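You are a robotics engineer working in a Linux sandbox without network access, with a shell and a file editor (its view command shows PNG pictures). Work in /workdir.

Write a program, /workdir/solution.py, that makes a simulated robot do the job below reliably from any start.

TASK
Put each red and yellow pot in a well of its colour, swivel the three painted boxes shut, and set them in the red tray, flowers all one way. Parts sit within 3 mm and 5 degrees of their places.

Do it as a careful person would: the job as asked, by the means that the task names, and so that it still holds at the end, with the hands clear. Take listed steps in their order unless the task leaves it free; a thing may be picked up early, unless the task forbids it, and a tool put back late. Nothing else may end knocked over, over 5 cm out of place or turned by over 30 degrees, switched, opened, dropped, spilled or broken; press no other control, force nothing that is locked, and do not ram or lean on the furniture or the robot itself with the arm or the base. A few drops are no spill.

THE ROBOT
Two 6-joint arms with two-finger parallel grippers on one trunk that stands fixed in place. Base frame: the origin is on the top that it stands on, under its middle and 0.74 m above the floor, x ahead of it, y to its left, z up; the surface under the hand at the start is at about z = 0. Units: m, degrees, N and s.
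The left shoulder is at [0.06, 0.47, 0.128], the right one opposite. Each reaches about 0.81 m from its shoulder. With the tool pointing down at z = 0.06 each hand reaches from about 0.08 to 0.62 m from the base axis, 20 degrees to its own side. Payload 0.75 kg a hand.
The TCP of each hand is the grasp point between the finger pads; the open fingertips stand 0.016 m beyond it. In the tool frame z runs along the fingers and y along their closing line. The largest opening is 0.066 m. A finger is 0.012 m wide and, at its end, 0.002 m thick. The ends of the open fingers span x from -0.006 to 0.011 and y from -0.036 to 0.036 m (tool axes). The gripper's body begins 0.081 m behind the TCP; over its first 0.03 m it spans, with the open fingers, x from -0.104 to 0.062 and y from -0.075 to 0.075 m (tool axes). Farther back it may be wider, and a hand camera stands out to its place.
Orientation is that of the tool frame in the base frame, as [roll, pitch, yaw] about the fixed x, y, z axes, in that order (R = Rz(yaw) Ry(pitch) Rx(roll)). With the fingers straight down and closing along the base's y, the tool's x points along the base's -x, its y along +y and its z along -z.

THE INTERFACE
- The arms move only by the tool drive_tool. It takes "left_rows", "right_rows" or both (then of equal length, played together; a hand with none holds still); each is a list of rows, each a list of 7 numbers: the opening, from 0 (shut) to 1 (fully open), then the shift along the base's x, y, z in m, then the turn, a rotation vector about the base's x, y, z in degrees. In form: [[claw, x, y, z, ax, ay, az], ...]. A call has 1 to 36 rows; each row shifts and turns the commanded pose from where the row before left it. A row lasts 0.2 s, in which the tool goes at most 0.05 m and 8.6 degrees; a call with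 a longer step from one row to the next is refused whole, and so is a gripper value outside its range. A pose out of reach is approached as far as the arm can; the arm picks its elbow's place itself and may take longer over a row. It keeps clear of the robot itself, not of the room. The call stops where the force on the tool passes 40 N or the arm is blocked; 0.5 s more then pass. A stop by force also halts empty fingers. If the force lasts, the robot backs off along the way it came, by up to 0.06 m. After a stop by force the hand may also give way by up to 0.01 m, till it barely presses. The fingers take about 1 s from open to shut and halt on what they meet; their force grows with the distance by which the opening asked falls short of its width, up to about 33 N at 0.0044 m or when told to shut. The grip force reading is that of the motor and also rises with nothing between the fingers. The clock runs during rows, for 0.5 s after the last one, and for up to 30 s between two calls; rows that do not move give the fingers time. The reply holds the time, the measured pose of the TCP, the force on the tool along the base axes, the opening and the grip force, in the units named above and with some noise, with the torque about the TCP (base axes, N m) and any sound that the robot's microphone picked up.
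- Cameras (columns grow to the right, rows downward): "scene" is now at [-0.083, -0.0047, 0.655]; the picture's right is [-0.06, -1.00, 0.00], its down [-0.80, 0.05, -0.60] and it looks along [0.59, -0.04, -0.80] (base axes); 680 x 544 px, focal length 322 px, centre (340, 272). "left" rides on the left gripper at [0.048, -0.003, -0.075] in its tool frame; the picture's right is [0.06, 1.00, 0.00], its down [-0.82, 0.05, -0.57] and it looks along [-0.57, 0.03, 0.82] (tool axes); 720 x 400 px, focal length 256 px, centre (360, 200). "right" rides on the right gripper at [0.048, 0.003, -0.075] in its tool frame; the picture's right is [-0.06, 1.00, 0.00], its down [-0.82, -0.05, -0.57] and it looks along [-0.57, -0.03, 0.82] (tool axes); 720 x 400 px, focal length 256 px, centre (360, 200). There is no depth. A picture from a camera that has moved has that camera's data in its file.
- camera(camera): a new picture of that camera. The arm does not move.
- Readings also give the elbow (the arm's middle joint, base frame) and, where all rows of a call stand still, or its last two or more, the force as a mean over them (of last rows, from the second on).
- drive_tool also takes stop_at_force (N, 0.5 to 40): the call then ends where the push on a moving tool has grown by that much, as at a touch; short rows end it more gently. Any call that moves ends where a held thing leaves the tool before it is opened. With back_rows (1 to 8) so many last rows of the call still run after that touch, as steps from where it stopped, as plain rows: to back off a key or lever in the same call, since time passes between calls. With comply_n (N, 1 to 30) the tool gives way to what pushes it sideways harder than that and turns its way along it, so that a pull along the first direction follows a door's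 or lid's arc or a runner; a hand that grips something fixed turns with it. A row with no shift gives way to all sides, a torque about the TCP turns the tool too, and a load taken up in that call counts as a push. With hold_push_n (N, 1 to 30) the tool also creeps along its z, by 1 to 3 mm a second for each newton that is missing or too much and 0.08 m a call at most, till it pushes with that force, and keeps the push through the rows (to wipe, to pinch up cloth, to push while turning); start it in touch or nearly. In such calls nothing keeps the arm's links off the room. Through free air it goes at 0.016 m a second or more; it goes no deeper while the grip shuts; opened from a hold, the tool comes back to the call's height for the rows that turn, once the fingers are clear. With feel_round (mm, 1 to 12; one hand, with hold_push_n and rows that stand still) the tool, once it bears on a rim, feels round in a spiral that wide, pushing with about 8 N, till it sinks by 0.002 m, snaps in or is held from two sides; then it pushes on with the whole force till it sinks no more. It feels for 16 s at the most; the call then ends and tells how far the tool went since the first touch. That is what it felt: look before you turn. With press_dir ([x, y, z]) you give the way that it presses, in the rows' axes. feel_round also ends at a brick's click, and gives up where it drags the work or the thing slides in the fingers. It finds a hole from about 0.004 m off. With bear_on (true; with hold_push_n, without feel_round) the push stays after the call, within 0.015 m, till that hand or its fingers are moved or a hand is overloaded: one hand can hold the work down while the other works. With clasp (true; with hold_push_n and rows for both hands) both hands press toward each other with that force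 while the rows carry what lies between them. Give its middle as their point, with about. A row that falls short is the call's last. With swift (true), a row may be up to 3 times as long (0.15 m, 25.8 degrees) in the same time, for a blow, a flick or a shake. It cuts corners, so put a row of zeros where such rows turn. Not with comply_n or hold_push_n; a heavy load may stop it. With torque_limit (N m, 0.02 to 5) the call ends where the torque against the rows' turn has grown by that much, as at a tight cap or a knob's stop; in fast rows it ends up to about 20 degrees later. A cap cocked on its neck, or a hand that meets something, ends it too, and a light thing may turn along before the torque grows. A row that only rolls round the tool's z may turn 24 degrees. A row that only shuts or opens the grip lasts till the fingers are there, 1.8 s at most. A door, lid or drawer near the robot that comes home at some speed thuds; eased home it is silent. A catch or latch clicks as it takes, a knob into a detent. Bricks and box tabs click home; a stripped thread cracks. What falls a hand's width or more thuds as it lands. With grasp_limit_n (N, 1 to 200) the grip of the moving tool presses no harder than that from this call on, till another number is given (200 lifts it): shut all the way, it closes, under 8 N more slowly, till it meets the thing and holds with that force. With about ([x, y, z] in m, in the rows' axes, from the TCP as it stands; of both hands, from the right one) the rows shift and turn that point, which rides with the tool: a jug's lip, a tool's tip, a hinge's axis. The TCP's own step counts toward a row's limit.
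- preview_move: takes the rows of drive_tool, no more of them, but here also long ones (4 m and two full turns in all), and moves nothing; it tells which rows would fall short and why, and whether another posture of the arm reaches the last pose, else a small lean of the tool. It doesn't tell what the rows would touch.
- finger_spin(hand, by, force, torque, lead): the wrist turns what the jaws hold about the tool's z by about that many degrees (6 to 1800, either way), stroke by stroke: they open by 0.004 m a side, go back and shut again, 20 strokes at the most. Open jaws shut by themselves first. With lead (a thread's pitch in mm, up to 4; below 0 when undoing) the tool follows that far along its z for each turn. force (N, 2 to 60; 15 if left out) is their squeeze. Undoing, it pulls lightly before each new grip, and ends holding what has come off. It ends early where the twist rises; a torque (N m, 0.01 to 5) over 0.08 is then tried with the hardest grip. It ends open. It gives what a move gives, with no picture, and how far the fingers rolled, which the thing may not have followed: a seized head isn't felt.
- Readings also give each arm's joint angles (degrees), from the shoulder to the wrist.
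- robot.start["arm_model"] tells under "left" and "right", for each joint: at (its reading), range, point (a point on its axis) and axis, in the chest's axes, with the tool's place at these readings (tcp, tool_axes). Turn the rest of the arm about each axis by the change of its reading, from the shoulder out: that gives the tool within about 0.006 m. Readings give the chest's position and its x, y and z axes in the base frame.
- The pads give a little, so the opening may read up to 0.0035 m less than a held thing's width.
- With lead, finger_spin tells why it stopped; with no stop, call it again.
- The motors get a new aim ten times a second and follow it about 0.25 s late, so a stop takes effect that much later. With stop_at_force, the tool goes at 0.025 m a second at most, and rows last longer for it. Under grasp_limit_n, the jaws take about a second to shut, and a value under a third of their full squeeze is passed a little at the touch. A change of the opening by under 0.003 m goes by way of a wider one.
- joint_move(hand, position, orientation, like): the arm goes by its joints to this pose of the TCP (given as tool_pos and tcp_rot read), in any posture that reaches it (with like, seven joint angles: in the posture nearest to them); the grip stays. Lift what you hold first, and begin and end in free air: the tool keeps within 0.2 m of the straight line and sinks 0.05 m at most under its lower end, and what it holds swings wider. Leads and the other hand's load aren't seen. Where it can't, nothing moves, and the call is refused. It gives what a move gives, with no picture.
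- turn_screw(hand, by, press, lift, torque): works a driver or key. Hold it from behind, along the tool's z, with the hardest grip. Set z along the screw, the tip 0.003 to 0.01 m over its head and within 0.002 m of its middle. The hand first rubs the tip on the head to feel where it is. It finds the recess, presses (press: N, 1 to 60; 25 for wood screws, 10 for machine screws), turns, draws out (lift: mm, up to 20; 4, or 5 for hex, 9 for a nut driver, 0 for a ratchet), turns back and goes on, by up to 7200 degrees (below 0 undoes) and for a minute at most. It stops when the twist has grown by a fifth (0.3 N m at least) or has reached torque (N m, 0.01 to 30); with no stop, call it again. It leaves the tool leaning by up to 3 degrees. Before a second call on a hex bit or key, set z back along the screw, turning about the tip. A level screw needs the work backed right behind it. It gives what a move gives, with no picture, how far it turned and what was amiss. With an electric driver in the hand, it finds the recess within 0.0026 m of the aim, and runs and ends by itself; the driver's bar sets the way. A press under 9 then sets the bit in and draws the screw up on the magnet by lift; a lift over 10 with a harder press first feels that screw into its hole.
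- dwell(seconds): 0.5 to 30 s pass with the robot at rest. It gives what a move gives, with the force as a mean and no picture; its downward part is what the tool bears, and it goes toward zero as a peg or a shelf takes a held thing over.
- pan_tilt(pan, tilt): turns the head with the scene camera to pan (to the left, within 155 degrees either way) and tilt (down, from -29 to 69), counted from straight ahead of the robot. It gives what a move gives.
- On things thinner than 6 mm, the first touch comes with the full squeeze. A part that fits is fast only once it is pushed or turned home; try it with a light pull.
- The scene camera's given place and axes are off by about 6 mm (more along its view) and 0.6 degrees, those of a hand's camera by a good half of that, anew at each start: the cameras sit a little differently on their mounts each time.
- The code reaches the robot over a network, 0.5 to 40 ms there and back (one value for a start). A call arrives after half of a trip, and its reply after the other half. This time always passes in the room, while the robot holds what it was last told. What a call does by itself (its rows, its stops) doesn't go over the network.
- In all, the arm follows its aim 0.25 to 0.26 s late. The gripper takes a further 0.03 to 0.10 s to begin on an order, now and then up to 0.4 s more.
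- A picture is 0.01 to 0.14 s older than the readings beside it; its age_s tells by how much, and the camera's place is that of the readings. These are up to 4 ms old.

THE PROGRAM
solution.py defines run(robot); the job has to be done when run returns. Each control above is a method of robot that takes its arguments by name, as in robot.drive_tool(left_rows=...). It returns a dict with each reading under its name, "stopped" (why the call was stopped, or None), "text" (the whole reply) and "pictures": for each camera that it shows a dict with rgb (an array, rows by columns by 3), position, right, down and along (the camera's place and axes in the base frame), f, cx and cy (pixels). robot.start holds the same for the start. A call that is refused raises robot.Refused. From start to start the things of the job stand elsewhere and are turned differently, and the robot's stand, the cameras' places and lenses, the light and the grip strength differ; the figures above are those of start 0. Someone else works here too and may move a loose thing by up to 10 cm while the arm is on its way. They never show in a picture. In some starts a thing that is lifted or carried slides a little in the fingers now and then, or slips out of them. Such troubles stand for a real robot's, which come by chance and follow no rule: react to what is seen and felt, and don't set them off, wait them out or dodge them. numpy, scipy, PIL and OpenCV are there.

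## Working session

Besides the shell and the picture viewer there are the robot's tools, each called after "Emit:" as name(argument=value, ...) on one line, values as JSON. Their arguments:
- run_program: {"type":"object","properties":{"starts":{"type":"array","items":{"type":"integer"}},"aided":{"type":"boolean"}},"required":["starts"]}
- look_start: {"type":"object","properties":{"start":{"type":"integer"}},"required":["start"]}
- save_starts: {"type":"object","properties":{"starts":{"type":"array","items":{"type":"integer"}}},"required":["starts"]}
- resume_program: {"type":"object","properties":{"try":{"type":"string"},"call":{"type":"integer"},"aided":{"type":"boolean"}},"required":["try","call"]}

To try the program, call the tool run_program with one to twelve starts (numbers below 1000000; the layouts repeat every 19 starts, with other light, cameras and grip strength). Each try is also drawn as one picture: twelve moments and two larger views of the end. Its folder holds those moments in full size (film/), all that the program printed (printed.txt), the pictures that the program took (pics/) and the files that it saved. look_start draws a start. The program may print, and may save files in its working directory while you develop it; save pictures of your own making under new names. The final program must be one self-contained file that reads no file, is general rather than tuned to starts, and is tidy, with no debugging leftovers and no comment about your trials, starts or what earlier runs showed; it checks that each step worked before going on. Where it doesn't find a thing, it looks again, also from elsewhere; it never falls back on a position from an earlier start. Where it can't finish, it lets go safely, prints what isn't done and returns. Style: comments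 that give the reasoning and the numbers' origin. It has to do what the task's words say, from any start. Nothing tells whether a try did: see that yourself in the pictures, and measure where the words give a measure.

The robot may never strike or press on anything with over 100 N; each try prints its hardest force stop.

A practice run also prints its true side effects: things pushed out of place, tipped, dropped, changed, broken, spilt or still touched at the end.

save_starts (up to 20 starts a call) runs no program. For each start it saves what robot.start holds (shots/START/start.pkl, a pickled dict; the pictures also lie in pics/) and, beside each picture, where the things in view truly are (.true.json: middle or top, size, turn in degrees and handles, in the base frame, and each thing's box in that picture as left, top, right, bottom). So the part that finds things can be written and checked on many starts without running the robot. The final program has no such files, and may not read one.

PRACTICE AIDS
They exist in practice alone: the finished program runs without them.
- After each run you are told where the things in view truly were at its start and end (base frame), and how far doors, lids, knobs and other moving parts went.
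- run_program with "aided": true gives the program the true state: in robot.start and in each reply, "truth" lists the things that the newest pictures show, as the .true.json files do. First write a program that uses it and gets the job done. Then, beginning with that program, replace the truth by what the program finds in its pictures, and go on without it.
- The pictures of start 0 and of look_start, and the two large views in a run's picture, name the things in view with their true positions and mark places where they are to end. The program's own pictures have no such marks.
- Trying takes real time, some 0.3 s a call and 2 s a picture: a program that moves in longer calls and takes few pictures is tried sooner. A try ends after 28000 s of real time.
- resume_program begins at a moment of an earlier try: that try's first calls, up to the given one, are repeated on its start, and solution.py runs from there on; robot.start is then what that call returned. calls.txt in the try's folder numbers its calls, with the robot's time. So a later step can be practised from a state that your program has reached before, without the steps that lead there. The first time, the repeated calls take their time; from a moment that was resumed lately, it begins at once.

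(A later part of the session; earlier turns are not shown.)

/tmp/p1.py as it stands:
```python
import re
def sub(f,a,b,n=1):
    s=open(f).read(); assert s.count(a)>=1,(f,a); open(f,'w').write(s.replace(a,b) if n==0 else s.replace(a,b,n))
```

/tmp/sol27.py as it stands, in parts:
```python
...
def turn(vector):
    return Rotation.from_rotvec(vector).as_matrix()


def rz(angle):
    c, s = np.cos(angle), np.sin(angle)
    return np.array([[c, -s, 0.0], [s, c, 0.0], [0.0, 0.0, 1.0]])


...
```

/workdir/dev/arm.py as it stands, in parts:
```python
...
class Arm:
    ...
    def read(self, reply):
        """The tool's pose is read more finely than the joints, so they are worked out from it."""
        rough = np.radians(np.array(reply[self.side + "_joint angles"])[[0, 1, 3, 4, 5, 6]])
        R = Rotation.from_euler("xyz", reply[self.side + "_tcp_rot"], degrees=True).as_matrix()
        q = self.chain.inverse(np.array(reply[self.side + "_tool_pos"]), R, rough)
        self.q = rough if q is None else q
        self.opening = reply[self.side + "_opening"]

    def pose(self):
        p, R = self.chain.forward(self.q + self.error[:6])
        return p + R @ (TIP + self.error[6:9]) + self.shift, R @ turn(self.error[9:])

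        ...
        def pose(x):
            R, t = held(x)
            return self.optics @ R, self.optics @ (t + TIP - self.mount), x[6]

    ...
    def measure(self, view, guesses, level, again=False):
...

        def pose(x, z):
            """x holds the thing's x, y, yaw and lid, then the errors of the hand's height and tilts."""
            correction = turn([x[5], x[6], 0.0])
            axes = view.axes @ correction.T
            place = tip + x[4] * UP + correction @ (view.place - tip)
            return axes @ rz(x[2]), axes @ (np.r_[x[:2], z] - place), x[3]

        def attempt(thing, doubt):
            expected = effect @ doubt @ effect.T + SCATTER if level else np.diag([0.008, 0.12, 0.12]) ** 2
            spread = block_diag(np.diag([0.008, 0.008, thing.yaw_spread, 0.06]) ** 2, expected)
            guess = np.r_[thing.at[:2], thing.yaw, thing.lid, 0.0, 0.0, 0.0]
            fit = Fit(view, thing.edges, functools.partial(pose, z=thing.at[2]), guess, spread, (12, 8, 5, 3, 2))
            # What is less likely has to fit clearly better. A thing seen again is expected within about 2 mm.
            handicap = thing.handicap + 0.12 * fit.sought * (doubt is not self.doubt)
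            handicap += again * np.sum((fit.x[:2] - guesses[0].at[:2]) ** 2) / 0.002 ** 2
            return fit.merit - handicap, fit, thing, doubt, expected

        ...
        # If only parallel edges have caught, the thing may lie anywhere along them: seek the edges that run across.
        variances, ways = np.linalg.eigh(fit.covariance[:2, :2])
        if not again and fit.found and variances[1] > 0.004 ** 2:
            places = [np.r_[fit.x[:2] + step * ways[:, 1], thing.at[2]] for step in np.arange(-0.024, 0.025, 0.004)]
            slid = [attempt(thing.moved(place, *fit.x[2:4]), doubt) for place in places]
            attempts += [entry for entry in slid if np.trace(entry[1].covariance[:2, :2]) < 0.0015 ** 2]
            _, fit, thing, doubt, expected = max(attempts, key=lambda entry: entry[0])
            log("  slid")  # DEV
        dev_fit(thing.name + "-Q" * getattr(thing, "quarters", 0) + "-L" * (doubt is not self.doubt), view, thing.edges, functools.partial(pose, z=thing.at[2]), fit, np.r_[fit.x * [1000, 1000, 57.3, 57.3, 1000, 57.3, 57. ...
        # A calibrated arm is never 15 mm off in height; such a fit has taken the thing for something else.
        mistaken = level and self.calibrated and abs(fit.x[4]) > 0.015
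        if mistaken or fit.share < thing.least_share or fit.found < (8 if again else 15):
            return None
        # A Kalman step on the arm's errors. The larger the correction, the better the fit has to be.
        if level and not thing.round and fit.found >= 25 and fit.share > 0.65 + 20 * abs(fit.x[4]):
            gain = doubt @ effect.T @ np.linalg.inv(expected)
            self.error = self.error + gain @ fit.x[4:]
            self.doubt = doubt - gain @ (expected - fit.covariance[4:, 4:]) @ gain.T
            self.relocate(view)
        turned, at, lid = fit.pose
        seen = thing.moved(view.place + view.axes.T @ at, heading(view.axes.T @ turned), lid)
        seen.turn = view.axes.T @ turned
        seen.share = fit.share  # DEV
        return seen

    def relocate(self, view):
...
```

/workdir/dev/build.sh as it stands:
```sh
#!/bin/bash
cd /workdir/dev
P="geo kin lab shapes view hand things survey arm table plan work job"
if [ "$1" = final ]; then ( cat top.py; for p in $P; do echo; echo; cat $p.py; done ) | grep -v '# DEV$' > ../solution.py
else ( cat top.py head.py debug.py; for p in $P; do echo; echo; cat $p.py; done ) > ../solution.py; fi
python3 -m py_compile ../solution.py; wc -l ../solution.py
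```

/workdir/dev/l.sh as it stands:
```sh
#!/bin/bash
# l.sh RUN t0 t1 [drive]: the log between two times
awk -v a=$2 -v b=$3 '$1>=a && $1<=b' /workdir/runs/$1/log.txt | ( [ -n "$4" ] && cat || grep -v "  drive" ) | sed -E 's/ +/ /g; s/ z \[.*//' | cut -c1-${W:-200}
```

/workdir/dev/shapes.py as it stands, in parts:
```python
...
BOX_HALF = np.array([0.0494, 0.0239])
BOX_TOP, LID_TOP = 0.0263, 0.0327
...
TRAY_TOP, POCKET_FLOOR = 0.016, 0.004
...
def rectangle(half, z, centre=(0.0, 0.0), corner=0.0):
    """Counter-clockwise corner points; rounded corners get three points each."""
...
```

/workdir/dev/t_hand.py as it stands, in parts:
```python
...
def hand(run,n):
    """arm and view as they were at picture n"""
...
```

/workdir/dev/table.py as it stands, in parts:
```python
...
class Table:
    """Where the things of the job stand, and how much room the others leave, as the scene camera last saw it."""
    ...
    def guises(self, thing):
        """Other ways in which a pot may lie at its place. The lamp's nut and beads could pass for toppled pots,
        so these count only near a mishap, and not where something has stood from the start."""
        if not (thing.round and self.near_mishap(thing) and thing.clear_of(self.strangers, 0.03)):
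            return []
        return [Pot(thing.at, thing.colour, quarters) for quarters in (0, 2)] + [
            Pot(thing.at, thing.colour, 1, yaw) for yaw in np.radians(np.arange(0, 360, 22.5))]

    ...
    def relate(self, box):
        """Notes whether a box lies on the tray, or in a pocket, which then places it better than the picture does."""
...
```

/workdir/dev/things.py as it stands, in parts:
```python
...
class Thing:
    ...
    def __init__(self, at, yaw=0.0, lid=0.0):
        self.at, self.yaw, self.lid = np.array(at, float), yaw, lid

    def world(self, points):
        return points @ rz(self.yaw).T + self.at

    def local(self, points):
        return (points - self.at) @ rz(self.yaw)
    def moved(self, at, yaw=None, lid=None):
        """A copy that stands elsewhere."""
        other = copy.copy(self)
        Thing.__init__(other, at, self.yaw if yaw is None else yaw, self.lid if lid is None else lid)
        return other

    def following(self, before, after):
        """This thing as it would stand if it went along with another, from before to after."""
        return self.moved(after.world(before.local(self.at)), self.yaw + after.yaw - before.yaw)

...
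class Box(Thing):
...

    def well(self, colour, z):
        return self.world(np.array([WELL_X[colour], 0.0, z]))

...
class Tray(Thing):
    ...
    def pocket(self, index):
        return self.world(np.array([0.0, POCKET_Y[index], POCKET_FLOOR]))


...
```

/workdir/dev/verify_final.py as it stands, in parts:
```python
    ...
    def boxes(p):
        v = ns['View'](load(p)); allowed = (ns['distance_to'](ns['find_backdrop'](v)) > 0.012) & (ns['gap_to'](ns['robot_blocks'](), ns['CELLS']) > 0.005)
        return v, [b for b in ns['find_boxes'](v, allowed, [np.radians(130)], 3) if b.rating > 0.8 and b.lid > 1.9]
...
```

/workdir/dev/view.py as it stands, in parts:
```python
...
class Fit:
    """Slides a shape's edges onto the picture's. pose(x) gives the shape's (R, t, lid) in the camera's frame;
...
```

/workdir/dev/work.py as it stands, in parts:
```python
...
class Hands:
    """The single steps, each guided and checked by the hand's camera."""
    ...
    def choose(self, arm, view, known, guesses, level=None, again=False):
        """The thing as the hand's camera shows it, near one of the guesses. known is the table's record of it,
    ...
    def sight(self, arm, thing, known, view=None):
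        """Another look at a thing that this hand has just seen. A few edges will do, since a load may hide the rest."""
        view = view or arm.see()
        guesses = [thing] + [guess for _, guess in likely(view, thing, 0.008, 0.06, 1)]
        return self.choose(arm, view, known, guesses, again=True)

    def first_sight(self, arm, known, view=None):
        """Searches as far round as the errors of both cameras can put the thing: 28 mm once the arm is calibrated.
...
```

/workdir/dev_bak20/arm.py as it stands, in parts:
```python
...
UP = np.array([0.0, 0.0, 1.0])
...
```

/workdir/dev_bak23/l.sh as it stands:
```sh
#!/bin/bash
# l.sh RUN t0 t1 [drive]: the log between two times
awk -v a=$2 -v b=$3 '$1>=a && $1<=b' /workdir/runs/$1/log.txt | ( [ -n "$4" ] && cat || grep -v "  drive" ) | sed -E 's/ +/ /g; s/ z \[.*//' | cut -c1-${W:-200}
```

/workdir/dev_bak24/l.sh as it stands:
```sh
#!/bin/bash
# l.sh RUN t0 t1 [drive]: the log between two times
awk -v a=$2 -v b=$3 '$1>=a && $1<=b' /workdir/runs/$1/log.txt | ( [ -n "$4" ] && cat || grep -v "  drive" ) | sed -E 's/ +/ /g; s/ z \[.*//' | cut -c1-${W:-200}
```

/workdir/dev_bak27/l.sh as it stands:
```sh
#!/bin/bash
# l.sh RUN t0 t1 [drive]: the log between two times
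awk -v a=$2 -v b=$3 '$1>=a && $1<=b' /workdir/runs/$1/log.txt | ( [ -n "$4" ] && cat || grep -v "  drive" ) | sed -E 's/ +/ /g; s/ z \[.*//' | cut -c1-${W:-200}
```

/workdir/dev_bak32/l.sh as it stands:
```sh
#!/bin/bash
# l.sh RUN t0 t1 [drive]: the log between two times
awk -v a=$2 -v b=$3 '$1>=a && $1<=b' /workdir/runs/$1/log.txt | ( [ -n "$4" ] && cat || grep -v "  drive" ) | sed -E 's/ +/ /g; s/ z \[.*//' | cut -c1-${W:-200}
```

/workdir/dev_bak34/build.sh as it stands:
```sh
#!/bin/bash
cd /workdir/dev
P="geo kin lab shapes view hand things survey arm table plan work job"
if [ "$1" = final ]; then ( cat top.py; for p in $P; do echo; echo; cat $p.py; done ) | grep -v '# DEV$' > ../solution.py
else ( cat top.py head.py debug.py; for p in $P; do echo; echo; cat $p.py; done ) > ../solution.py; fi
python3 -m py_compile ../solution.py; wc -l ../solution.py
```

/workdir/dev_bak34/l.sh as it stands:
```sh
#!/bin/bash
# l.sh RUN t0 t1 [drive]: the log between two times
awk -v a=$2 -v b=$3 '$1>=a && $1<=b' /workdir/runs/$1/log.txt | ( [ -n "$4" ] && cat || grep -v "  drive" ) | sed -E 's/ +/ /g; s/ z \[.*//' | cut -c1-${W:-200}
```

View /workdir/v/a.png

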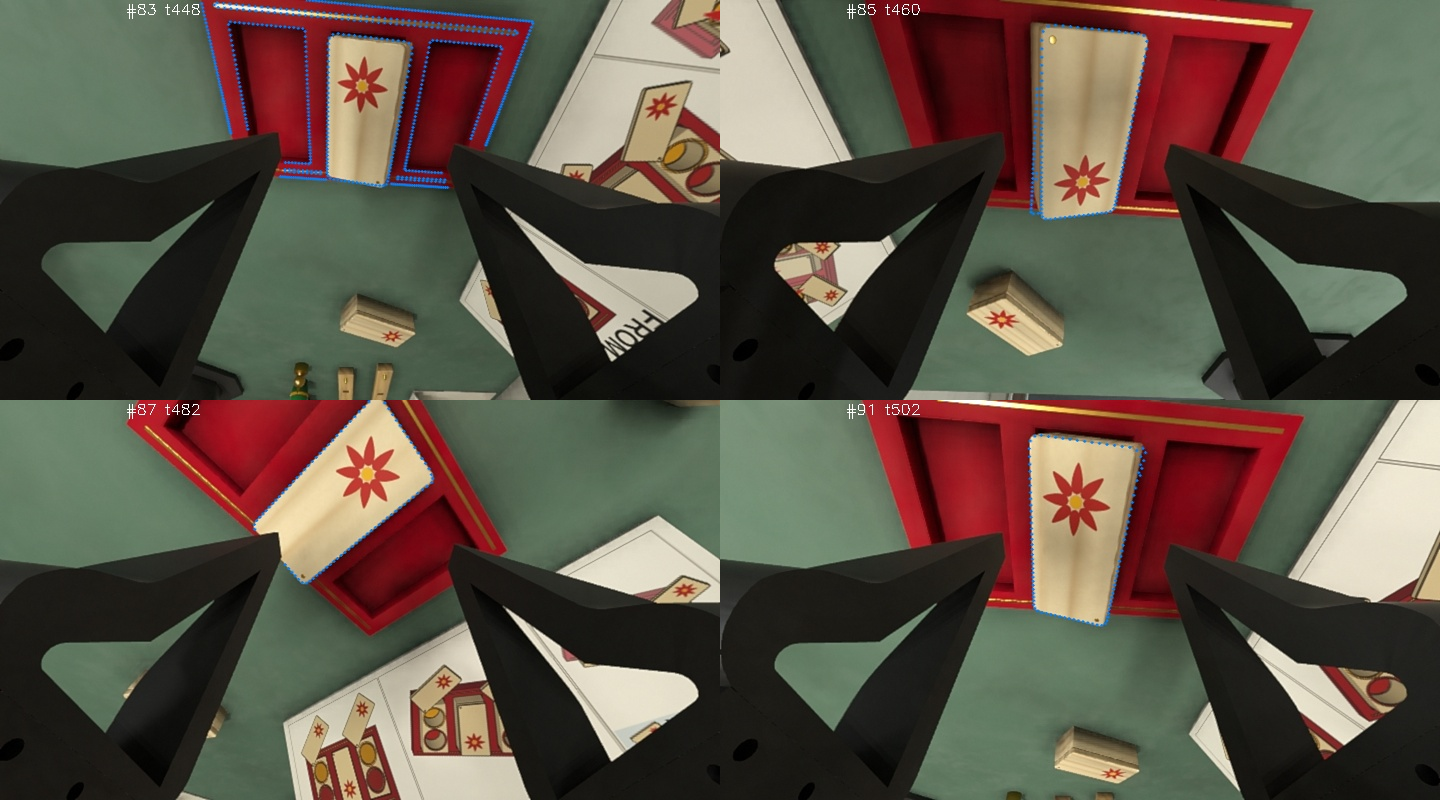

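```bash
cd /workdir/runs; for f in $(grep -l "slipped" 0*/log.txt); do grep -q SABOTAGE $f || { echo == $f; grep -B6 -m1 "slipped" $f | grep -v "fit #" | sed -E 's/ +/ /g' | cut -c1-130 | tail -4; }; done; W=170 ../dev/l.sh 037_start4018 570 760 | grep -v -E "hold|travel|offset"
```

```text
== 008_start7/log.txt
 192 gripped red pot 0.032 [ 0. -0.4 -0.4] [-0. 0. 4.6]
 192 travel right [ 437.5 -224.4 66.9] yaw -52 z 0.067 bow 0.00 room 0.016
 195 STOP right t: 194.8 | left_tool_pos: [0.2616, 0.4665, 0.2695] | left_tcp_rot: [-179.0, -0.2, 179.7] | left_wrist_force: [0.4,
 196 TROUBLE the red pot slipped out of the right hand
== 028_start2013/log.txt
 370 gripped box 0.0471 [0.1 0.2 0.9] [-13.7 -0. 15.1]
 370 travel left [161.2 50.7 68.7] yaw -29 room 0.016 z [28.2 29.2 49.2 49.1 49.1 49. 68.7]
 373 STOP left t: 372.7 | left_tool_pos: [0.2095, 0.1214, 0.061] | left_tcp_rot: [178.5, 1.4, 148.3] | left_wrist_force: [0.7, -3.
 374 TROUBLE the box slipped out of the left hand 
== 033_start3006/log.txt
 569 gripped box 0.0471 [ 0. 0.2 -1.1] [-14. 0. 12.9]
 569 travel left [446.7 100.2 66.7] yaw 89 room 0.016 z [26.2 26.2 27.2 48.1 68.1 68.1 68.1 68.1 68. 68. 68. ]
 574 STOP left t: 573.5 | left_tool_pos: [0.3919, 0.0559, 0.0805] | left_tcp_rot: [-177.5, 0.4, -121.0] | left_wrist_force: [0.2, 
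 575 TROUBLE the box slipped out of the left hand 
 572 SABOTAGE box 18 25
 578 dip [-0. 0.5 -0. -0.1 -0.3 -0.1] 0.9
 578 dipped [0.4 0.1 9.6]
 579 lowered [ 2.4 3.2 10.9]
 579 corners [7.1 4.8 3.7 6. ]
 588 SURVEY #105 cpu 106 b(343,166,15,l-0RYST|0.88 0.92) b(379,35,15,l4RYS|1.00 0.97) b(382,246,7,l0RYS|0.90 0.78) t(361,100,15|0.00 0.00)
 588 STEP look_over left 
 594 fit #106 tray share 0.98 n 329 [361.5 101. 15.4 0. -0.2 0.1 0.2 0.4 0.4 0.1]
 594 fit #106 box share 0.99 n 70 [341.3 167.2 15.4 0.1 -1.1 1.3 1.3 1.4 2.1 0.7]
 594 seat check [-0.1 -1.5 -0.3 1.1] [ 0.1 -1. -0.2] share 0.99 lid 0.1
 594 fit #106 box share 0.70 n 55 [381.9 33.4 15.4 -1. -16.1 -3.9 -3.9 1. 1.3 0.7]
 594 seat check [ 8.4 13.3 9.2 4.3] [-1.6 4.6 8.8] share 0.70 lid -1.0
 594 TROUBLE a box is not seen to lie shut and flat in its pocket 
 599 SURVEY #107 cpu 108 b(343,166,15,l-0RYST|0.88 0.92) b(379,35,15,l4RYS|1.00 0.97) b(383,246,7,l0RYS|0.89 0.78) t(361,100,15|0.00 0.00)
 599 STEP seat left box (379,35)->(379,35) merit 1.60 grip x-14 z18 yaw 0 lean 0 open 63
 606 fit #108 box share 0.95 n 104 [383.3 22. 14.8 5.5 -9.9 -13.6 -4.4 0.4 0.4 0.2]
 606 TROUBLE a lid has come ajar 
 611 SURVEY #109 cpu 111 b(343,166,15,l-0RYST|0.88 0.92) b(379,35,15,l-1RY|0.86 0.85) b(381,251,12,l0RYS|0.89 0.69) t(361,100,15|0.00 0.00)
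 611 STEP shut [378.6 34.6] left -0.94 0.0
 618 fit #110 box share 0.76 n 87 [378.1 21.9 24.1 -2.8 -11.2 -14.4 -2.6 0.8 0.4 0.4]
 623 SURVEY #111 cpu 114 b(343,166,15,l-0RYST|0.88 0.92) b(377,38,25,l-3RYS|0.86 0.85) b(382,246,7,l0RYS|0.89 0.76) t(361,100,15|0.00 0.00)
 623 STEP look_over right 
 630 fit #112 tray share 0.86 n 240 [360.7 100.7 15. 0. -0.2 -0.1 -0.5 0.3 0.4 0.1]
 630 fit #112 box share 0.00 n 0 [343.2 165.9 14.9 0. 0. 0. 0. 8. 8. 0.7]
 630 TROUBLE the box is not where it was 
 635 SURVEY #113 cpu 116 b(343,166,15,l-0RYS|0.88 0.92) b(377,38,25,l-3RYS|0.86 0.85) b(382,247,7,l0RYS|0.89 0.79) t(361,100,15|0.00 0.00)
 635 STEP look_over left 
 642 fit #114 tray share 0.98 n 378 [364.5 95. 15.4 0. -0.1 0.3 0.2 0.4 0.4 0.1]
 642 fit #114 box share 0.99 n 74 [346.2 164.8 15.4 0.2 -0.4 1.6 -0.6 1.7 2.2 0.7]
 642 seat check [-1.5 0.4 1.2 -0.7] [ 0.4 -1.2 -0.1] share 0.99 lid 0.2
 642 fit #114 box share 0.30 n 26 [382.8 40.2 24.5 -1.4 -9.7 -1.2 -3.5 1.6 1.8 0.7]
 642 TROUBLE the box is not where it was 
 648 SURVEY #115 cpu 119 b(343,166,15,l-0RYST|0.88 0.92) b(377,38,25,l-3RYS|0.86 0.85) b(382,247,7,l0RYS|0.89 0.77) t(361,100,15|0.00 0.00)
 648 STEP seat left box (377,38)->(379,35) merit 1.49 grip x14 z18 yaw 180 lean 0 open 63
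 657 fit #116 box share 0.55 n 59 [382.4 32.2 23.2 -4.6 -6.8 -6. -5.8 1.8 2.1 2.8]
 659 fit #117 box share 0.54 n 66 [377.8 31.8 23.7 -3.8 -5.6 -15.1 -2.2 0.4 0.4 0.7]
 664 fit #118 box share 0.39 n 46 [378.9 40.2 26.3 -3.5 -6.5 -13.9 2.8 1.8 1.6 2.8]
 664 TROUBLE the box is not where it was 
 671 SURVEY #119 cpu 122 b(343,166,15,l-0RYST|0.88 0.92) b(377,38,25,l-3RYS|0.86 0.85) b(382,246,7,l0RYS|0.89 0.77) t(361,100,15|0.00 0.00)
 671 STEP calibrate left
 676 fit #120 box share 0.71 n 65 [346.1 250.1 10.7 -1.3 -8. 5.5 1.1 1. 0.5 0.1]
 681 fit #121 box share 0.69 n 46 [349.9 250.8 8.7 2.6 -10.6 14.2 -3.2 2.2 1.3 0.3]
 681 error [-2.6 0. 0. 0. 0. 0. ] [0. 0. 0.] [0. 0. 0.]
 685 SURVEY #122 cpu 125 b(343,166,15,l-0RYST|0.88 0.92) b(377,38,25,l-3RYS|0.86 0.85) b(382,247,7,l0RYS|0.90 0.76) t(361,100,15|0.00 0.00)
 685 STEP seat right box (377,38)->(379,35) merit 1.41 grip x-14 z18 yaw 0 lean 20 open 63
 692 fit #123 box share 0.71 n 93 [377.2 26. 22.1 -3.3 -7.8 -15.1 -3.9 0.2 0.4 0.3]
 694 fit #124 box share 0.60 n 86 [376.1 31.6 24.2 -5.6 -1.4 -14.2 -3.6 0.2 0.2 0.3]
 700 fit #125 box share 0.61 n 60 [378.2 33.9 19.6 -2.8 6.9 0.1 0.4 0.3 0.3 0.5]
 706 gripped box 0.0299 [ 0.2 0.9 -1.6] [-7. -0. 16.1]
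 713 SURVEY #126 cpu 137 b(353,90,22,l-0RYST|0.88 0.92) b(376,240,12,l0RYS|0.99 0.81) b(433,-84,-156,l0RYS|0.75 0.60) t(378,27,22|0.00 0.00)
 713 STEP seat right box (433,-84)->(404,-36) merit 1.34 grip x14 z18 yaw 180 lean 0 open 63
 728 fit #127 box share 0.62 n 70 [423.2 -95.1 26. 0.3 -3.7 -12.2 -3.7 0.6 1.2 0.2]
 728 TROUBLE a box stands the other way round 
 733 SURVEY #128 cpu 148 b(353,90,22,l-0RYST|0.88 0.92) b(376,240,12,l0RYS|0.99 0.80) b(437,-83,25,l12RY|0.76 0.58) t(378,27,22|0.00 0.00)
 733 STEP carry_aside right box (437,-83)->(452,-176) merit 0.47 grip x-14 z24 yaw 0 lean 0 open 63
 748 fit #129 box-L share 0.46 n 43 [424.8 -84.3 24.6 1.7 -12.1 0. -0.1 1. 0.5 0.3]
 748 TROUBLE the box is not where it was 
 752 SURVEY #130 cpu 160 b(353,90,22,l-0RYST|0.88 0.92) b(376,240,12,l0RYS|0.99 0.82) b(436,-83,25,l12RY|0.76 0.60) t(378,27,22|0.00 0.00)
 752 STEP calibrate right
```

```bash
cd /workdir/dev; cat t_hand.py; cat t_seats.py; sed -n '/^def box_edges/,/^def tray_edges/p; /^class Fit/,$p' view.py
```

```text
import sys,json,os,re,glob; os.chdir('/tmp'); exec(open('/workdir/solution.py').read())
class Rb: pass
_A={}
def hand(run,n):
    """arm and view as they were at picture n"""
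    r=pickle.load(open(f'/workdir/runs/{run}/d/{int(n):03d}.pkl','rb')); pic=dict(r['pic'],rgb=cv2.imdecode(r['png'],1))
    if r['side'] not in _A:
        rb=Rb(); rb.start=pickle.load(open('/workdir/shots/0/start.pkl','rb')); _A[r['side']]=Arm(rb,r['side'])
    a=copy.copy(_A[r['side']]); a.q,a.error,a.doubt,a.opening,a.mount,a.optics=r['q'],r['error'].copy(),r['doubt'],r['opening'],r['mount'],r['optics']; a.shift=np.zeros(3)
    tip,R=a.pose(); a.shift=r['place']-(tip+R@(a.mount-TIP))
    v=View(pic,r['place'],r['axes'])
    for side in (-1,1): v.hide(v.pixel((finger_outline(a.opening,side)-a.mount)@a.optics.T),4)
    os.makedirs('d',exist_ok=True); DEV['n']=int(n); DEV['im']=np.ascontiguousarray(pic['rgb'][...,::-1]).copy(); DEV['name']='/tmp/d/%03d'%int(n)
    return a,v,r
def fits(run):
    for l in open(f'/workdir/runs/{run}/log.txt'):
        m=re.match(r'\s*\d+\s+fit #(\d+) (.*) share (\S+) n (\d+) \[(.*)\]',l)
        if m: yield int(m[1]),m[2],float(m[3]),int(m[4]),np.array(m[5].split(),float)
import glob,re,sys,numpy as np,collections
S=collections.defaultdict(list)
for f in sorted(sum((glob.glob('/workdir/runs/%s_start*/log.txt'%p) for p in sys.argv[1:]),[])):
    T=open(f).read().split('STEP ')
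    for t in T:
        m=re.match(r'seat (\w+) box .* merit (\S+) grip x(\S+) z(\S+) yaw (\S+) lean (\S+) open',t)
        if not m: continue
        t=t.split('SURVEY')[0]; x=round(float(m[3])*np.cos(np.radians(float(m[5]))))
        n=[int(k) for k in re.findall(r'tray\S* share \S+ n (\d+)',t)]
        S[x,float(m[6])].append((f[14:27],t.count('ON RIM'),'TROUBLE' in t,n[:2],float(m[2])))
for k in sorted(S):
    v=S[k]; print(k,len(v),'rim %d in %d'%(sum(a[1] for a in v),sum(a[1]>0 for a in v)),'trouble',sum(a[2] for a in v),'n first',sorted(a[3][0] for a in v if a[3])[:6],'n second',sorted(a[3][1] for a in v if len(a[3])>1)[:6],'merit',sorted(a[4] for a in v)[:4])
def box_edges(view, R, t, lid, in_pocket):
    """Groups of (kind, points, directions, on the lid) that the camera can see of a box. In a pocket its
    sides are shaded and take on the tray's red, so only the top faces' edges can be relied on."""
    def pixels(points, on_lid=False):
        return view.pixel((swivel(points, lid) if on_lid else points) @ R.T + t)

    (points, ways), body = outline(view, BODY, BODY @ R.T + t, 0.003)
    (lid_points, lid_ways), cover = outline(view, LID, swivel(LID, lid) @ R.T + t, 0.003)
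    if in_pocket:
        points, ways = along(BODY[BODY[:, 2] == BOX_TOP], 0.003)
        keep = ~within(cover, pixels(points), 2.0)
        groups = [("lid", points[keep], ways[keep], False), ("lid", *along(LID[LID[:, 2] == LID_TOP], 0.003), True)]
    else:
        margin = 0.0 if lid < 0.1 else 2.0
        keep, keep_lid = ~within(cover, pixels(points), margin), ~within(body, pixels(lid_points, True), margin)
        groups = [("wood", points[keep], ways[keep], False), ("wood", lid_points[keep_lid], lid_ways[keep_lid], True)]
    for colour, x in WELL_X.items():
        for name, radius in (("ring", RING_R), ("well", WELL_R)):
            points, ways = along(ring(radius, BOX_TOP, 36, x), 0.0035)
            keep = ~within(cover, pixels(points), 3.0)
            groups.append(((name, colour), points[keep], ways[keep], False))
    return groups


def tray_edges(view, R, t):
class Fit:
    """Slides a shape's edges onto the picture's. pose(x) gives the shape's (R, t, lid) in the camera's frame;
    x is sought round the guess, with the spread as its covariance, in rounds of ever shorter reach (px).
    share is the part of the edges that fit, and surprise the squared distance from the guess in spreads."""

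    def __init__(self, view, edges, pose, guess, spread, reaches):
        self.x, self.found, self.share, self.merit = np.array(guess, float), 0, 0.0, -np.inf
        self.covariance, self.surprise = spread, 0.0
        prior = np.linalg.inv(spread)
        for reach in reaches:
            if not self.match(view, edges, pose, reach):
                return
            for _ in range(2):
                miss = self.miss(view, pose, self.x)
                J = np.array([self.miss(view, pose, self.x + 1e-5 * e) - miss for e in np.eye(len(guess))]).T / 1e-5
                # Cauchy weights shed wrong edges. Neighbouring edge points err together, by about
                # 0.4 px, so every 5 count as one.
                weight = 1 / (1 + (miss / (0.3 * reach)) ** 2) / (5 * 0.4 ** 2)
                self.covariance = np.linalg.inv(J.T @ (J * weight[:, None]) + prior)
                self.x -= self.covariance @ (J.T @ (weight * miss) + prior @ (self.x - guess))
        self.found = int((np.abs(self.miss(view, pose, self.x)) < 1.0).sum())
        self.share, self.merit = self.found / self.sought, self.found - 0.5 * (self.sought - self.found)
        self.pose, self.surprise = pose(self.x), (self.x - guess) @ prior @ (self.x - guess)

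    def match(self, view, edges, pose, reach):
        """Pair the shape's visible edge points with edges in the picture; false if too few pair up."""
        R, t, lid = pose(self.x)
        rows, self.sought = [], 0
        for kind, points, ways, on_lid in edges(view, R, t, lid):
            if not len(points):
                continue
            a, b = (view.pixel((swivel(p, lid) if on_lid else p) @ R.T + t) for p in (points, points + 1e-4 * ways))
            way = (b - a) / (np.linalg.norm(b - a, axis=1)[:, None] + 1e-12)
            normals = np.c_[-way[:, 1], way[:, 0]]
            open_ = (view.labels(a + 3 * normals) != HIDDEN) & (view.labels(a - 3 * normals) != HIDDEN)
            offset = find_edges(view, a, normals, kind, reach)
            good = open_ & np.isfinite(offset)
            self.sought += int(open_.sum())
            rows.append(np.c_[points, np.full(len(a), on_lid), a + normals * offset[:, None], normals][good])
        self.rows = np.vstack(rows) if rows else np.zeros((0, 8))
        return len(self.rows) >= 8

    def miss(self, view, pose, x):
        """How far (px) each paired point lies from its edge."""
        R, t, lid = pose(x)
        points = np.where(self.rows[:, 3:4] > 0, swivel(self.rows[:, :3], lid), self.rows[:, :3])
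        return ((view.pixel(points @ R.T + t) - self.rows[:, 4:6]) * self.rows[:, 6:8]).sum(1)


def reward(**values):
    """A table of what each colour class counts for at a probe."""
    names = dict(other=OTHER, table=TABLE, wood=WOOD, red=RED, yellow=YELLOW, dark=DARK, white=WHITE)
    table = np.zeros(8, np.float32)
    for name, value in values.items():
        table[names[name]] = value
    return table


ON_BOX = reward(wood=1, white=0.6, yellow=0.3, table=-1, red=-0.5)
BESIDE_BOX = reward(wood=-1, white=-0.3, table=1, red=0.6, yellow=0.3, other=0.3, dark=0.2)


def surround(half, top, gap, spacing):
    """Pairs of points beside a block, at its foot and its top: from any side one of a pair is in view."""
    points = along(rectangle(half + gap, 0.0), spacing)[0]
    return np.stack([points, points + [0, 0, top]], 1)


def box_probes(lid, gap):
    """Groups of (points, reward of each colour class there, weight) by which a box is recognised."""
    def clear(points, lid_too):
        flat = points.reshape(len(points), -1)[:, :3]
        local = swivel(flat, -lid) if lid_too else flat
        return (np.abs(local[:, :2]) > BOX_HALF + 0.6 * gap).any(1)

    rim = along(rectangle(BOX_HALF - 0.003, BOX_TOP), 0.012)[0]
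    cover = np.vstack([along(rectangle(BOX_HALF - 0.003, LID_TOP), 0.012)[0], ring(0.012, LID_TOP, 6, -0.02)])
    around, around_lid = surround(BOX_HALF, BOX_TOP, gap, 0.014), surround(BOX_HALF, LID_TOP, gap, 0.014)
    around_lid[:, 0, 2] = BOX_TOP if lid > 0.5 else 0.0
    around_lid = swivel(around_lid, lid)
    outside = np.vstack([around[clear(around, True)], around_lid[clear(around_lid, False)]])
    groups = [(np.vstack([rim, swivel(cover, lid)])[:, None], ON_BOX, 1.0), (outside, BESIDE_BOX, 1.0),
              (swivel(ring(0.0065, 0.0, 8) + FLOWER, lid)[:, None], reward(red=1, wood=0.2, white=0.1, table=-1), 0.25)]
    for colour, x in WELL_X.items():
        well = np.vstack([ring(0.012, BOX_TOP, 8, x), ring(0.004, BOX_TOP, 3, x)])
        if lid > 1.9 or (lid > 0.9 and colour == RED):
            paint = dict(red=1, yellow=-1) if colour == RED else dict(red=-1, yellow=1)
            groups.append((well[:, None], reward(wood=0.5, other=0.3, white=0.3, table=-1, **paint), 0.25))
    return groups


def tray_probes(gap, taken=()):
    """Its red rim, something else round it, and a pale lid over each pocket that is taken."""
    rim = along(rectangle(TRAY_HALF - 0.003, TRAY_TOP), 0.012)[0]
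    groups = [(rim[:, None], reward(red=1, wood=0.2, dark=0.2, table=-1), 1.0),
              (surround(TRAY_HALF, TRAY_TOP, gap, 0.012), reward(red=-1, table=1, wood=0.5, other=0.5, dark=0.2), 1.0)]
    for index in taken:
        lid = along(rectangle(BOX_HALF - 0.002, POCKET_FLOOR + LID_TOP, (0.0, POCKET_Y[index])), 0.008)[0]
        groups.append((lid[:, None], reward(wood=1, white=0.8, red=-1, table=-1), 0.5))
    return groups


def pot_probes(colour):
    """A disc of its colour, which ends 4 mm beyond the pot's belly."""
    name, other = ("red", "yellow") if colour == RED else ("yellow", "red")
    inside = np.vstack([ring(0.013, POT_H / 2, 14), ring(0.006, POT_H / 2, 6)])
    outside = np.stack([ring(0.0205, 0.002, 20), ring(0.0205, POT_H - 0.002, 20)], 1)
    return [(inside[:, None], reward(table=-1, white=-0.3, **{name: 1, other: -1}), 1.0),
            (outside, reward(table=1, wood=0.4, other=0.5, dark=0.3, **{name: -1, other: 0.5}), 1.0)]


def rate(view, probes, spots, yaw):
    """How well the picture shows the probed shape at each of the spots (n, 3): 1 at best, 0 if unseen."""
    total = np.zeros(len(spots))
    middles = (spots - view.place) @ view.axes.T
    for points, table, weight in probes:
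        offsets = points @ (view.axes @ rz(yaw)).T
        total += weight * table[view.labels(view.pixel(middles[:, None, None] + offsets))].max(2).mean(1)
    return total / sum(weight for _, _, weight in probes)


def search(view, probes, spots, yaws):
    """For every spot the best rating and the yaw that gives it."""
    ratings = np.array([rate(view, probes, spots, yaw) for yaw in yaws])
    return ratings.max(0), np.asarray(yaws)[ratings.argmax(0)]


def grid(centre, radius, spacing, z=0.0):
    """Evenly spaced spots within a circle."""
    steps = np.arange(-int(radius / spacing), int(radius / spacing) + 1) * spacing
    offsets = np.stack(np.meshgrid(steps, steps), -1).reshape(-1, 2)
    offsets = offsets[np.linalg.norm(offsets, axis=1) <= radius + 1e-9]
    return np.c_[offsets + centre[:2], np.full(len(offsets), z)]
```

```bash
cd /workdir/dev; python3 - <<'EOF'
exec(open('/tmp/p1.py').read())
sub('things.py', '''        self.at, self.yaw, self.lid = np.array(at, float), yaw, lid
''', '''        self.at, self.yaw, self.lid = np.array(at, float), yaw, lid
        self.tilt = np.zeros(3)     # a rotation vector; only a close look at a box on the tray gives it a value
''')
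sub('things.py', '''        return points @ rz(self.yaw).T + self.at

    def local''', '''        return points @ (turn(self.tilt) @ rz(self.yaw) if self.tilt.any() else rz(self.yaw)).T + self.at

    def local''')
sub('things.py', '''    def well(self, colour, z):
''', '''    def rolled(self):
        """The two ways in which it can lie under the same lid with one long side on the tray's rim."""
        ways = []
        for roll in np.array([-1, 1]) * (TRAY_TOP - POCKET_FLOOR) / self.width:
            ways.append(self.moved(self.world(np.array([0.0, LID_TOP * roll, (TRAY_TOP - POCKET_FLOOR) / 2]))))
            ways[-1].tilt, ways[-1].handicap = roll * rz(self.yaw)[:, 0], 6
        return ways

    def well(self, colour, z):
''')
sub('arm.py', '''        def pose(x, z):
            """x holds the thing's x, y, yaw and lid, then the errors of the hand's height and tilts."""
            correction = turn([x[5], x[6], 0.0])
            axes = view.axes @ correction.T
            place = tip + x[4] * UP + correction @ (view.place - tip)
            return axes @ rz(x[2]), axes @ (np.r_[x[:2], z] - place), x[3]
''', '''        def pose(x, thing):
            """x holds the thing's x, y, yaw and lid, then the errors of the hand's height and tilts.
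            If the thing may lean, these stand for its own height and tilts, the other way round."""
            correction, pivot = turn([x[5], x[6], 0.0]), tip if level else thing.at
            axes = view.axes @ correction.T
            place = pivot + x[4] * UP + correction @ (view.place - pivot)
            return axes @ rz(x[2]), axes @ (np.r_[x[:2], thing.at[2]] - place), x[3]
''')
sub('arm.py', '''            guess = np.r_[thing.at[:2], thing.yaw, thing.lid, 0.0, 0.0, 0.0]
            fit = Fit(view, thing.edges, functools.partial(pose, z=thing.at[2]), guess, spread, (12, 8, 5, 3, 2))
''', '''            guess = np.r_[thing.at[:2], thing.yaw, thing.lid, 0.0, -thing.tilt[:2]]
            fit = Fit(view, thing.edges, functools.partial(pose, thing=thing), guess, spread, (12, 8, 5, 3, 2))
''')
sub('arm.py', "functools.partial(pose, z=thing.at[2]), fit,", "functools.partial(pose, thing=thing), fit,")
sub('arm.py', '''        seen.turn = view.axes.T @ turned
''', '''        seen.turn = view.axes.T @ turned
        if not level:
            seen.tilt, seen.handicap = -np.r_[fit.x[5:], 0.0], 0
''')
EOF
./build.sh
cat > t_over.py <<'EOF'
# look_over pictures again: lift and tilt of each box, with and without the rolled guesses
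exec(open('/workdir/dev/t_hand.py').read())
log = lambda *a: None
dev_fit = lambda *a: None
for run in sorted(sum((glob.glob('/workdir/runs/%s*' % p) for p in sys.argv[1:]), [])):
    run = os.path.basename(run)
    if not os.path.exists(f'/workdir/runs/{run}/log.txt'): continue
    for t in open(f'/workdir/runs/{run}/log.txt').read().split('STEP ')[1:]:
        if not t.startswith('look_over'): continue
        F = [(int(m[1]), m[2], np.array(m[3].split(), float)) for m in re.finditer(r'fit #(\d+) (\S+) share \S+ n \d+ \[(.*)\]', t.split('SURVEY')[0])]
        old = [np.array(m.split(), float) for m in re.findall(r'seat check \[(.*?)\]', t.split('SURVEY')[0])]
        if len(F) < 2 or not F[0][1].startswith('tray'): continue
        arm, view, r = hand(run, F[0][0]); arm.calibrated = True
        h = Hands.__new__(Hands); h.table = Table(); x = F[0][2]
        h.table.tray = Tray([x[0] / 1000, x[1] / 1000, 0], np.radians(x[2]))
        for _, _, x in F[1:]:
            k = min(range(3), key=lambda i: np.linalg.norm(h.table.tray.pocket(i)[:2] - x[:2] / 1000))
            b = Box(h.table.tray.pocket(k), np.radians(x[2])); b.shut = True; h.table.relate(b); h.table.boxes.append(b)
        if any(b.pocket is None for b in h.table.boxes): continue
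        try: tray = h.first_sight(arm, h.table.tray, view)
        except Trouble: continue
        top = rectangle(BOX_HALF, LID_TOP)
        for box, o in zip(h.table.boxes, old):
            e = box.following(h.table.tray, tray); e.lid, e.yaw_spread = 0.0, 0.012; out = []
            for gs in ([e], [e] + e.rolled()):
                try: seen = h.choose(arm, view, box, gs, level=False)
                except Trouble: out += [np.nan] * 5; continue
                miss = (top @ seen.turn.T + seen.at - tray.at) @ tray.turn - tray.local(e.world(top))
                out += [(miss[:, 2] + np.roll(miss[:, 2], 1)).max() * 500, np.linalg.norm(miss.mean(0)[:2]) * 1000, np.degrees((rz(-seen.yaw) @ seen.tilt)[0]), np.degrees(seen.lid), seen.share * 100]
            print(run[:3], run[9:], F[0][0], '%.1f' % ((o + np.roll(o, 1)).max() / 2), ' '.join('%.1f' % v for v in out), flush=True)
EOF
(python3 t_over.py 037 036 033 > /tmp/o1.txt &  python3 t_over.py 028 027 024 > /tmp/o2.txt; wait); cat /tmp/o1.txt /tmp/o2.txt > /tmp/o.txt; wc -l /tmp/o.txt
python3 - <<'EOF'
import numpy as np
A = np.array([l.split() for l in open('/tmp/o.txt')], float)
np.set_printoptions(precision=1, suppress=True, linewidth=200)
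ok = A[:, 3] < 8.5
for name, k in (('old lift', 3), ('new lift', 4), ('off', 5), ('roll', 6), ('lid', 7), ('lift2', 9), ('off2', 10), ('roll2', 11), ('lid2', 12)):
    print(name, np.nanpercentile(np.abs(A[ok, k]), [50, 90, 99, 100]), np.isnan(A[ok, k]).sum())
print(A[~ok]); print(A[ok & ((A[:, 9] > 6) | (np.abs(A[:, 11]) > 5))])
EOF
```

```text
2557 ../solution.py
367 /tmp/o.txt
old lift [1.4 3.8 5.9 7.7] 0
new lift [1.6 3.8 5.8 8.7] 0
off [1.2 2.1 3.3 5.4] 0
roll [0.6 2.1 3.2 5. ] 0
lid [0.2 0.7 1.6 6.2] 0
lift2 [1.4 3.7 5.8 8.7] 0
off2 [ 1.2  2.   3.3 10. ] 0
roll2 [0.6 2.  3.2 7.1] 0
lid2 [0.2 0.7 1.6 6.2] 0
[[  37.  4013.    83.    15.3   16.7    1.5   -9.2   -1.1   91.5   16.7    1.5   -9.2   -1.1   91.5]
 [  37.  4013.    89.     8.8   11.1    2.7  -14.5   -0.6  100.    11.1    2.7  -14.5   -0.6  100. ]
 [  37.  4013.   125.    12.1   16.4   10.     0.5    0.6   89.2    5.4    2.5   -2.8    3.5   77.7]
 [  37.  4018.   106.    11.2    8.5    2.4    8.5    1.1   74.7   11.3    4.    14.3    5.1   98.7]
 [  24.  1029.    94.    10.7   10.8    1.9    1.6    0.1  100.    10.8    1.9    1.6    0.1  100. ]
 [  24.  1039.    99.    12.2   12.1    0.3   -1.    -0.1   97.4   12.1    0.3   -1.    -0.1   97.4]]
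[[  37.  4013.   141.     1.4    1.7    1.2   -0.2    0.6  100.     5.6   10.    -7.1    6.2   97.6]
 [  37.  4017.    87.     7.7    8.7    0.7    2.4   -0.5   96.8    8.7    0.7    2.4   -0.5   96.8]
 [  37.  4017.    96.     7.7    7.7    1.8    1.2   -0.1   92.6    7.7    1.8    1.2   -0.1   92.6]
 [  27.  2011.    88.     6.2    6.3    3.3    2.8   -0.4   90.8    6.3    3.3    2.8   -0.4   90.8]]
```

```bash
cd /workdir/dev; python3 - <<'EOF'
import numpy as np
A = np.array([l.split() for l in open('/tmp/o.txt')], float)
ok = A[:, 3] < 8.5
print(np.sort(A[ok, 4])[:8], np.sort(A[ok, 4])[-8:], np.sort(np.abs(A[ok, 6]))[-8:], np.sort(A[ok, 5])[-5:], np.sort(A[ok, 7])[-5:])
exec(open('/tmp/p1.py').read())
sub('table.py', '''        """Other ways in which a pot may lie at its place. The lamp's nut and beads could pass for toppled pots,
        so these count only near a mishap, and not where something has stood from the start."""
''', '''        """Other ways in which a thing may lie at its place. The lamp's nut and beads could pass for toppled pots,
        so these count only near a mishap, and not where something has stood from the start."""
        if thing.on_tray and not thing.toppled:
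            return thing.rolled()
''')
EOF
./build.sh
cat > t_roll.py <<'EOF'
exec(open('/workdir/dev/t_hand.py').read())
log = lambda *a: None
for run, tray, at, seqs in (('037_start4013', (0.375, 0.132, -90), (0.375, 0.132, 90), ([85], [87], [91, 92, 93])), ('037_start4018', (0.361, 0.1, 15), (0.379, 0.035, 15), ([108], [110], [116, 117, 118], [123, 124, 125]))):
    for seq in seqs:
        h = Hands.__new__(Hands); h.table = Table(); h.table.tray = Tray([*tray[:2], 0], np.radians(tray[2]))
        b = Box([*at[:2], 0], np.radians(at[2])); b.shut = True; h.table.relate(b); h.table.boxes.append(b); seen = None
        for n in seq:
            arm, view, r = hand(run, n); arm.calibrated = True
            try: seen = h.first_sight(arm, b, view) if seen is None else h.sight(arm, seen, b, view)
            except Trouble as e: print(run, n, e); break
            print(run, n, 'middle', seen.world(np.array([0, 0, 0.0175])) * 1000, 'yaw %.1f lid %.1f' % (np.degrees(seen.yaw), np.degrees(seen.lid)), 'tilt', np.degrees(rz(-seen.yaw) @ seen.tilt), 'share %.2f' % seen.share)
EOF
python3 t_roll.py
```

```text
[-1.2 -0.9 -0.9 -0.8 -0.8 -0.8 -0.8 -0.7] [5.2 5.3 5.4 5.8 5.9 6.3 7.7 8.7] [3.1 3.2 3.2 3.2 3.2 3.3 3.8 5. ] [3.3 3.3 3.4 3.9 5.4] [1.6 1.6 1.6 3.6 6.2]
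2559 ../solution.py
037_start4013 85 middle [370.3 131.7  27.2] yaw 87.8 lid -0.5 tilt [-16.6  -1.    0. ] share 0.98
037_start4013 87 middle [370.1 132.   27.6] yaw 88.3 lid -0.4 tilt [-16.4  -0.    0. ] share 0.99
037_start4013 91 middle [371.2 131.7  31.5] yaw 88.5 lid -1.6 tilt [-13.2  -1.4   0. ] share 0.91
037_start4013 92 middle [372.1 132.8  31.3] yaw 90.3 lid -3.0 tilt [-13.9  -0.9   0. ] share 0.86
037_start4013 93 middle [377.8 132.1  34.3] yaw 86.8 lid -0.7 tilt [ 6.7 -3.6  0. ] share 0.60
037_start4018 108 middle [379.6  30.7  29.2] yaw 18.6 lid 1.6 tilt [14.3 -0.1  0. ] share 0.94
037_start4018 110 middle [379.2  30.2  28.2] yaw 18.6 lid 2.9 tilt [14.5 -2.2  0. ] share 0.92
037_start4018 116 middle [378.5  30.2  33.5] yaw 18.0 lid 1.8 tilt [14.2 -4.7  0. ] share 0.71
037_start4018 117 middle [380.7  33.5  31.2] yaw 17.7 lid 2.5 tilt [14.8 -2.7  0. ] share 0.60
037_start4018 118 middle [381.9  32.5  30.6] yaw 16.6 lid 3.4 tilt [14.2 -2.1  0. ] share 0.70
037_start4018 123 middle [379.8  30.1  28.2] yaw 16.4 lid 2.1 tilt [15.7 -0.5  0. ] share 0.96
037_start4018 124 middle [379.1  31.7  29. ] yaw 14.3 lid 4.1 tilt [15.7  0.2  0. ] share 0.89
037_start4018 125 middle [380.1  31.4  28.1] yaw 13.3 lid 3.6 tilt [16.1 -0.4  0. ] share 0.85
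```

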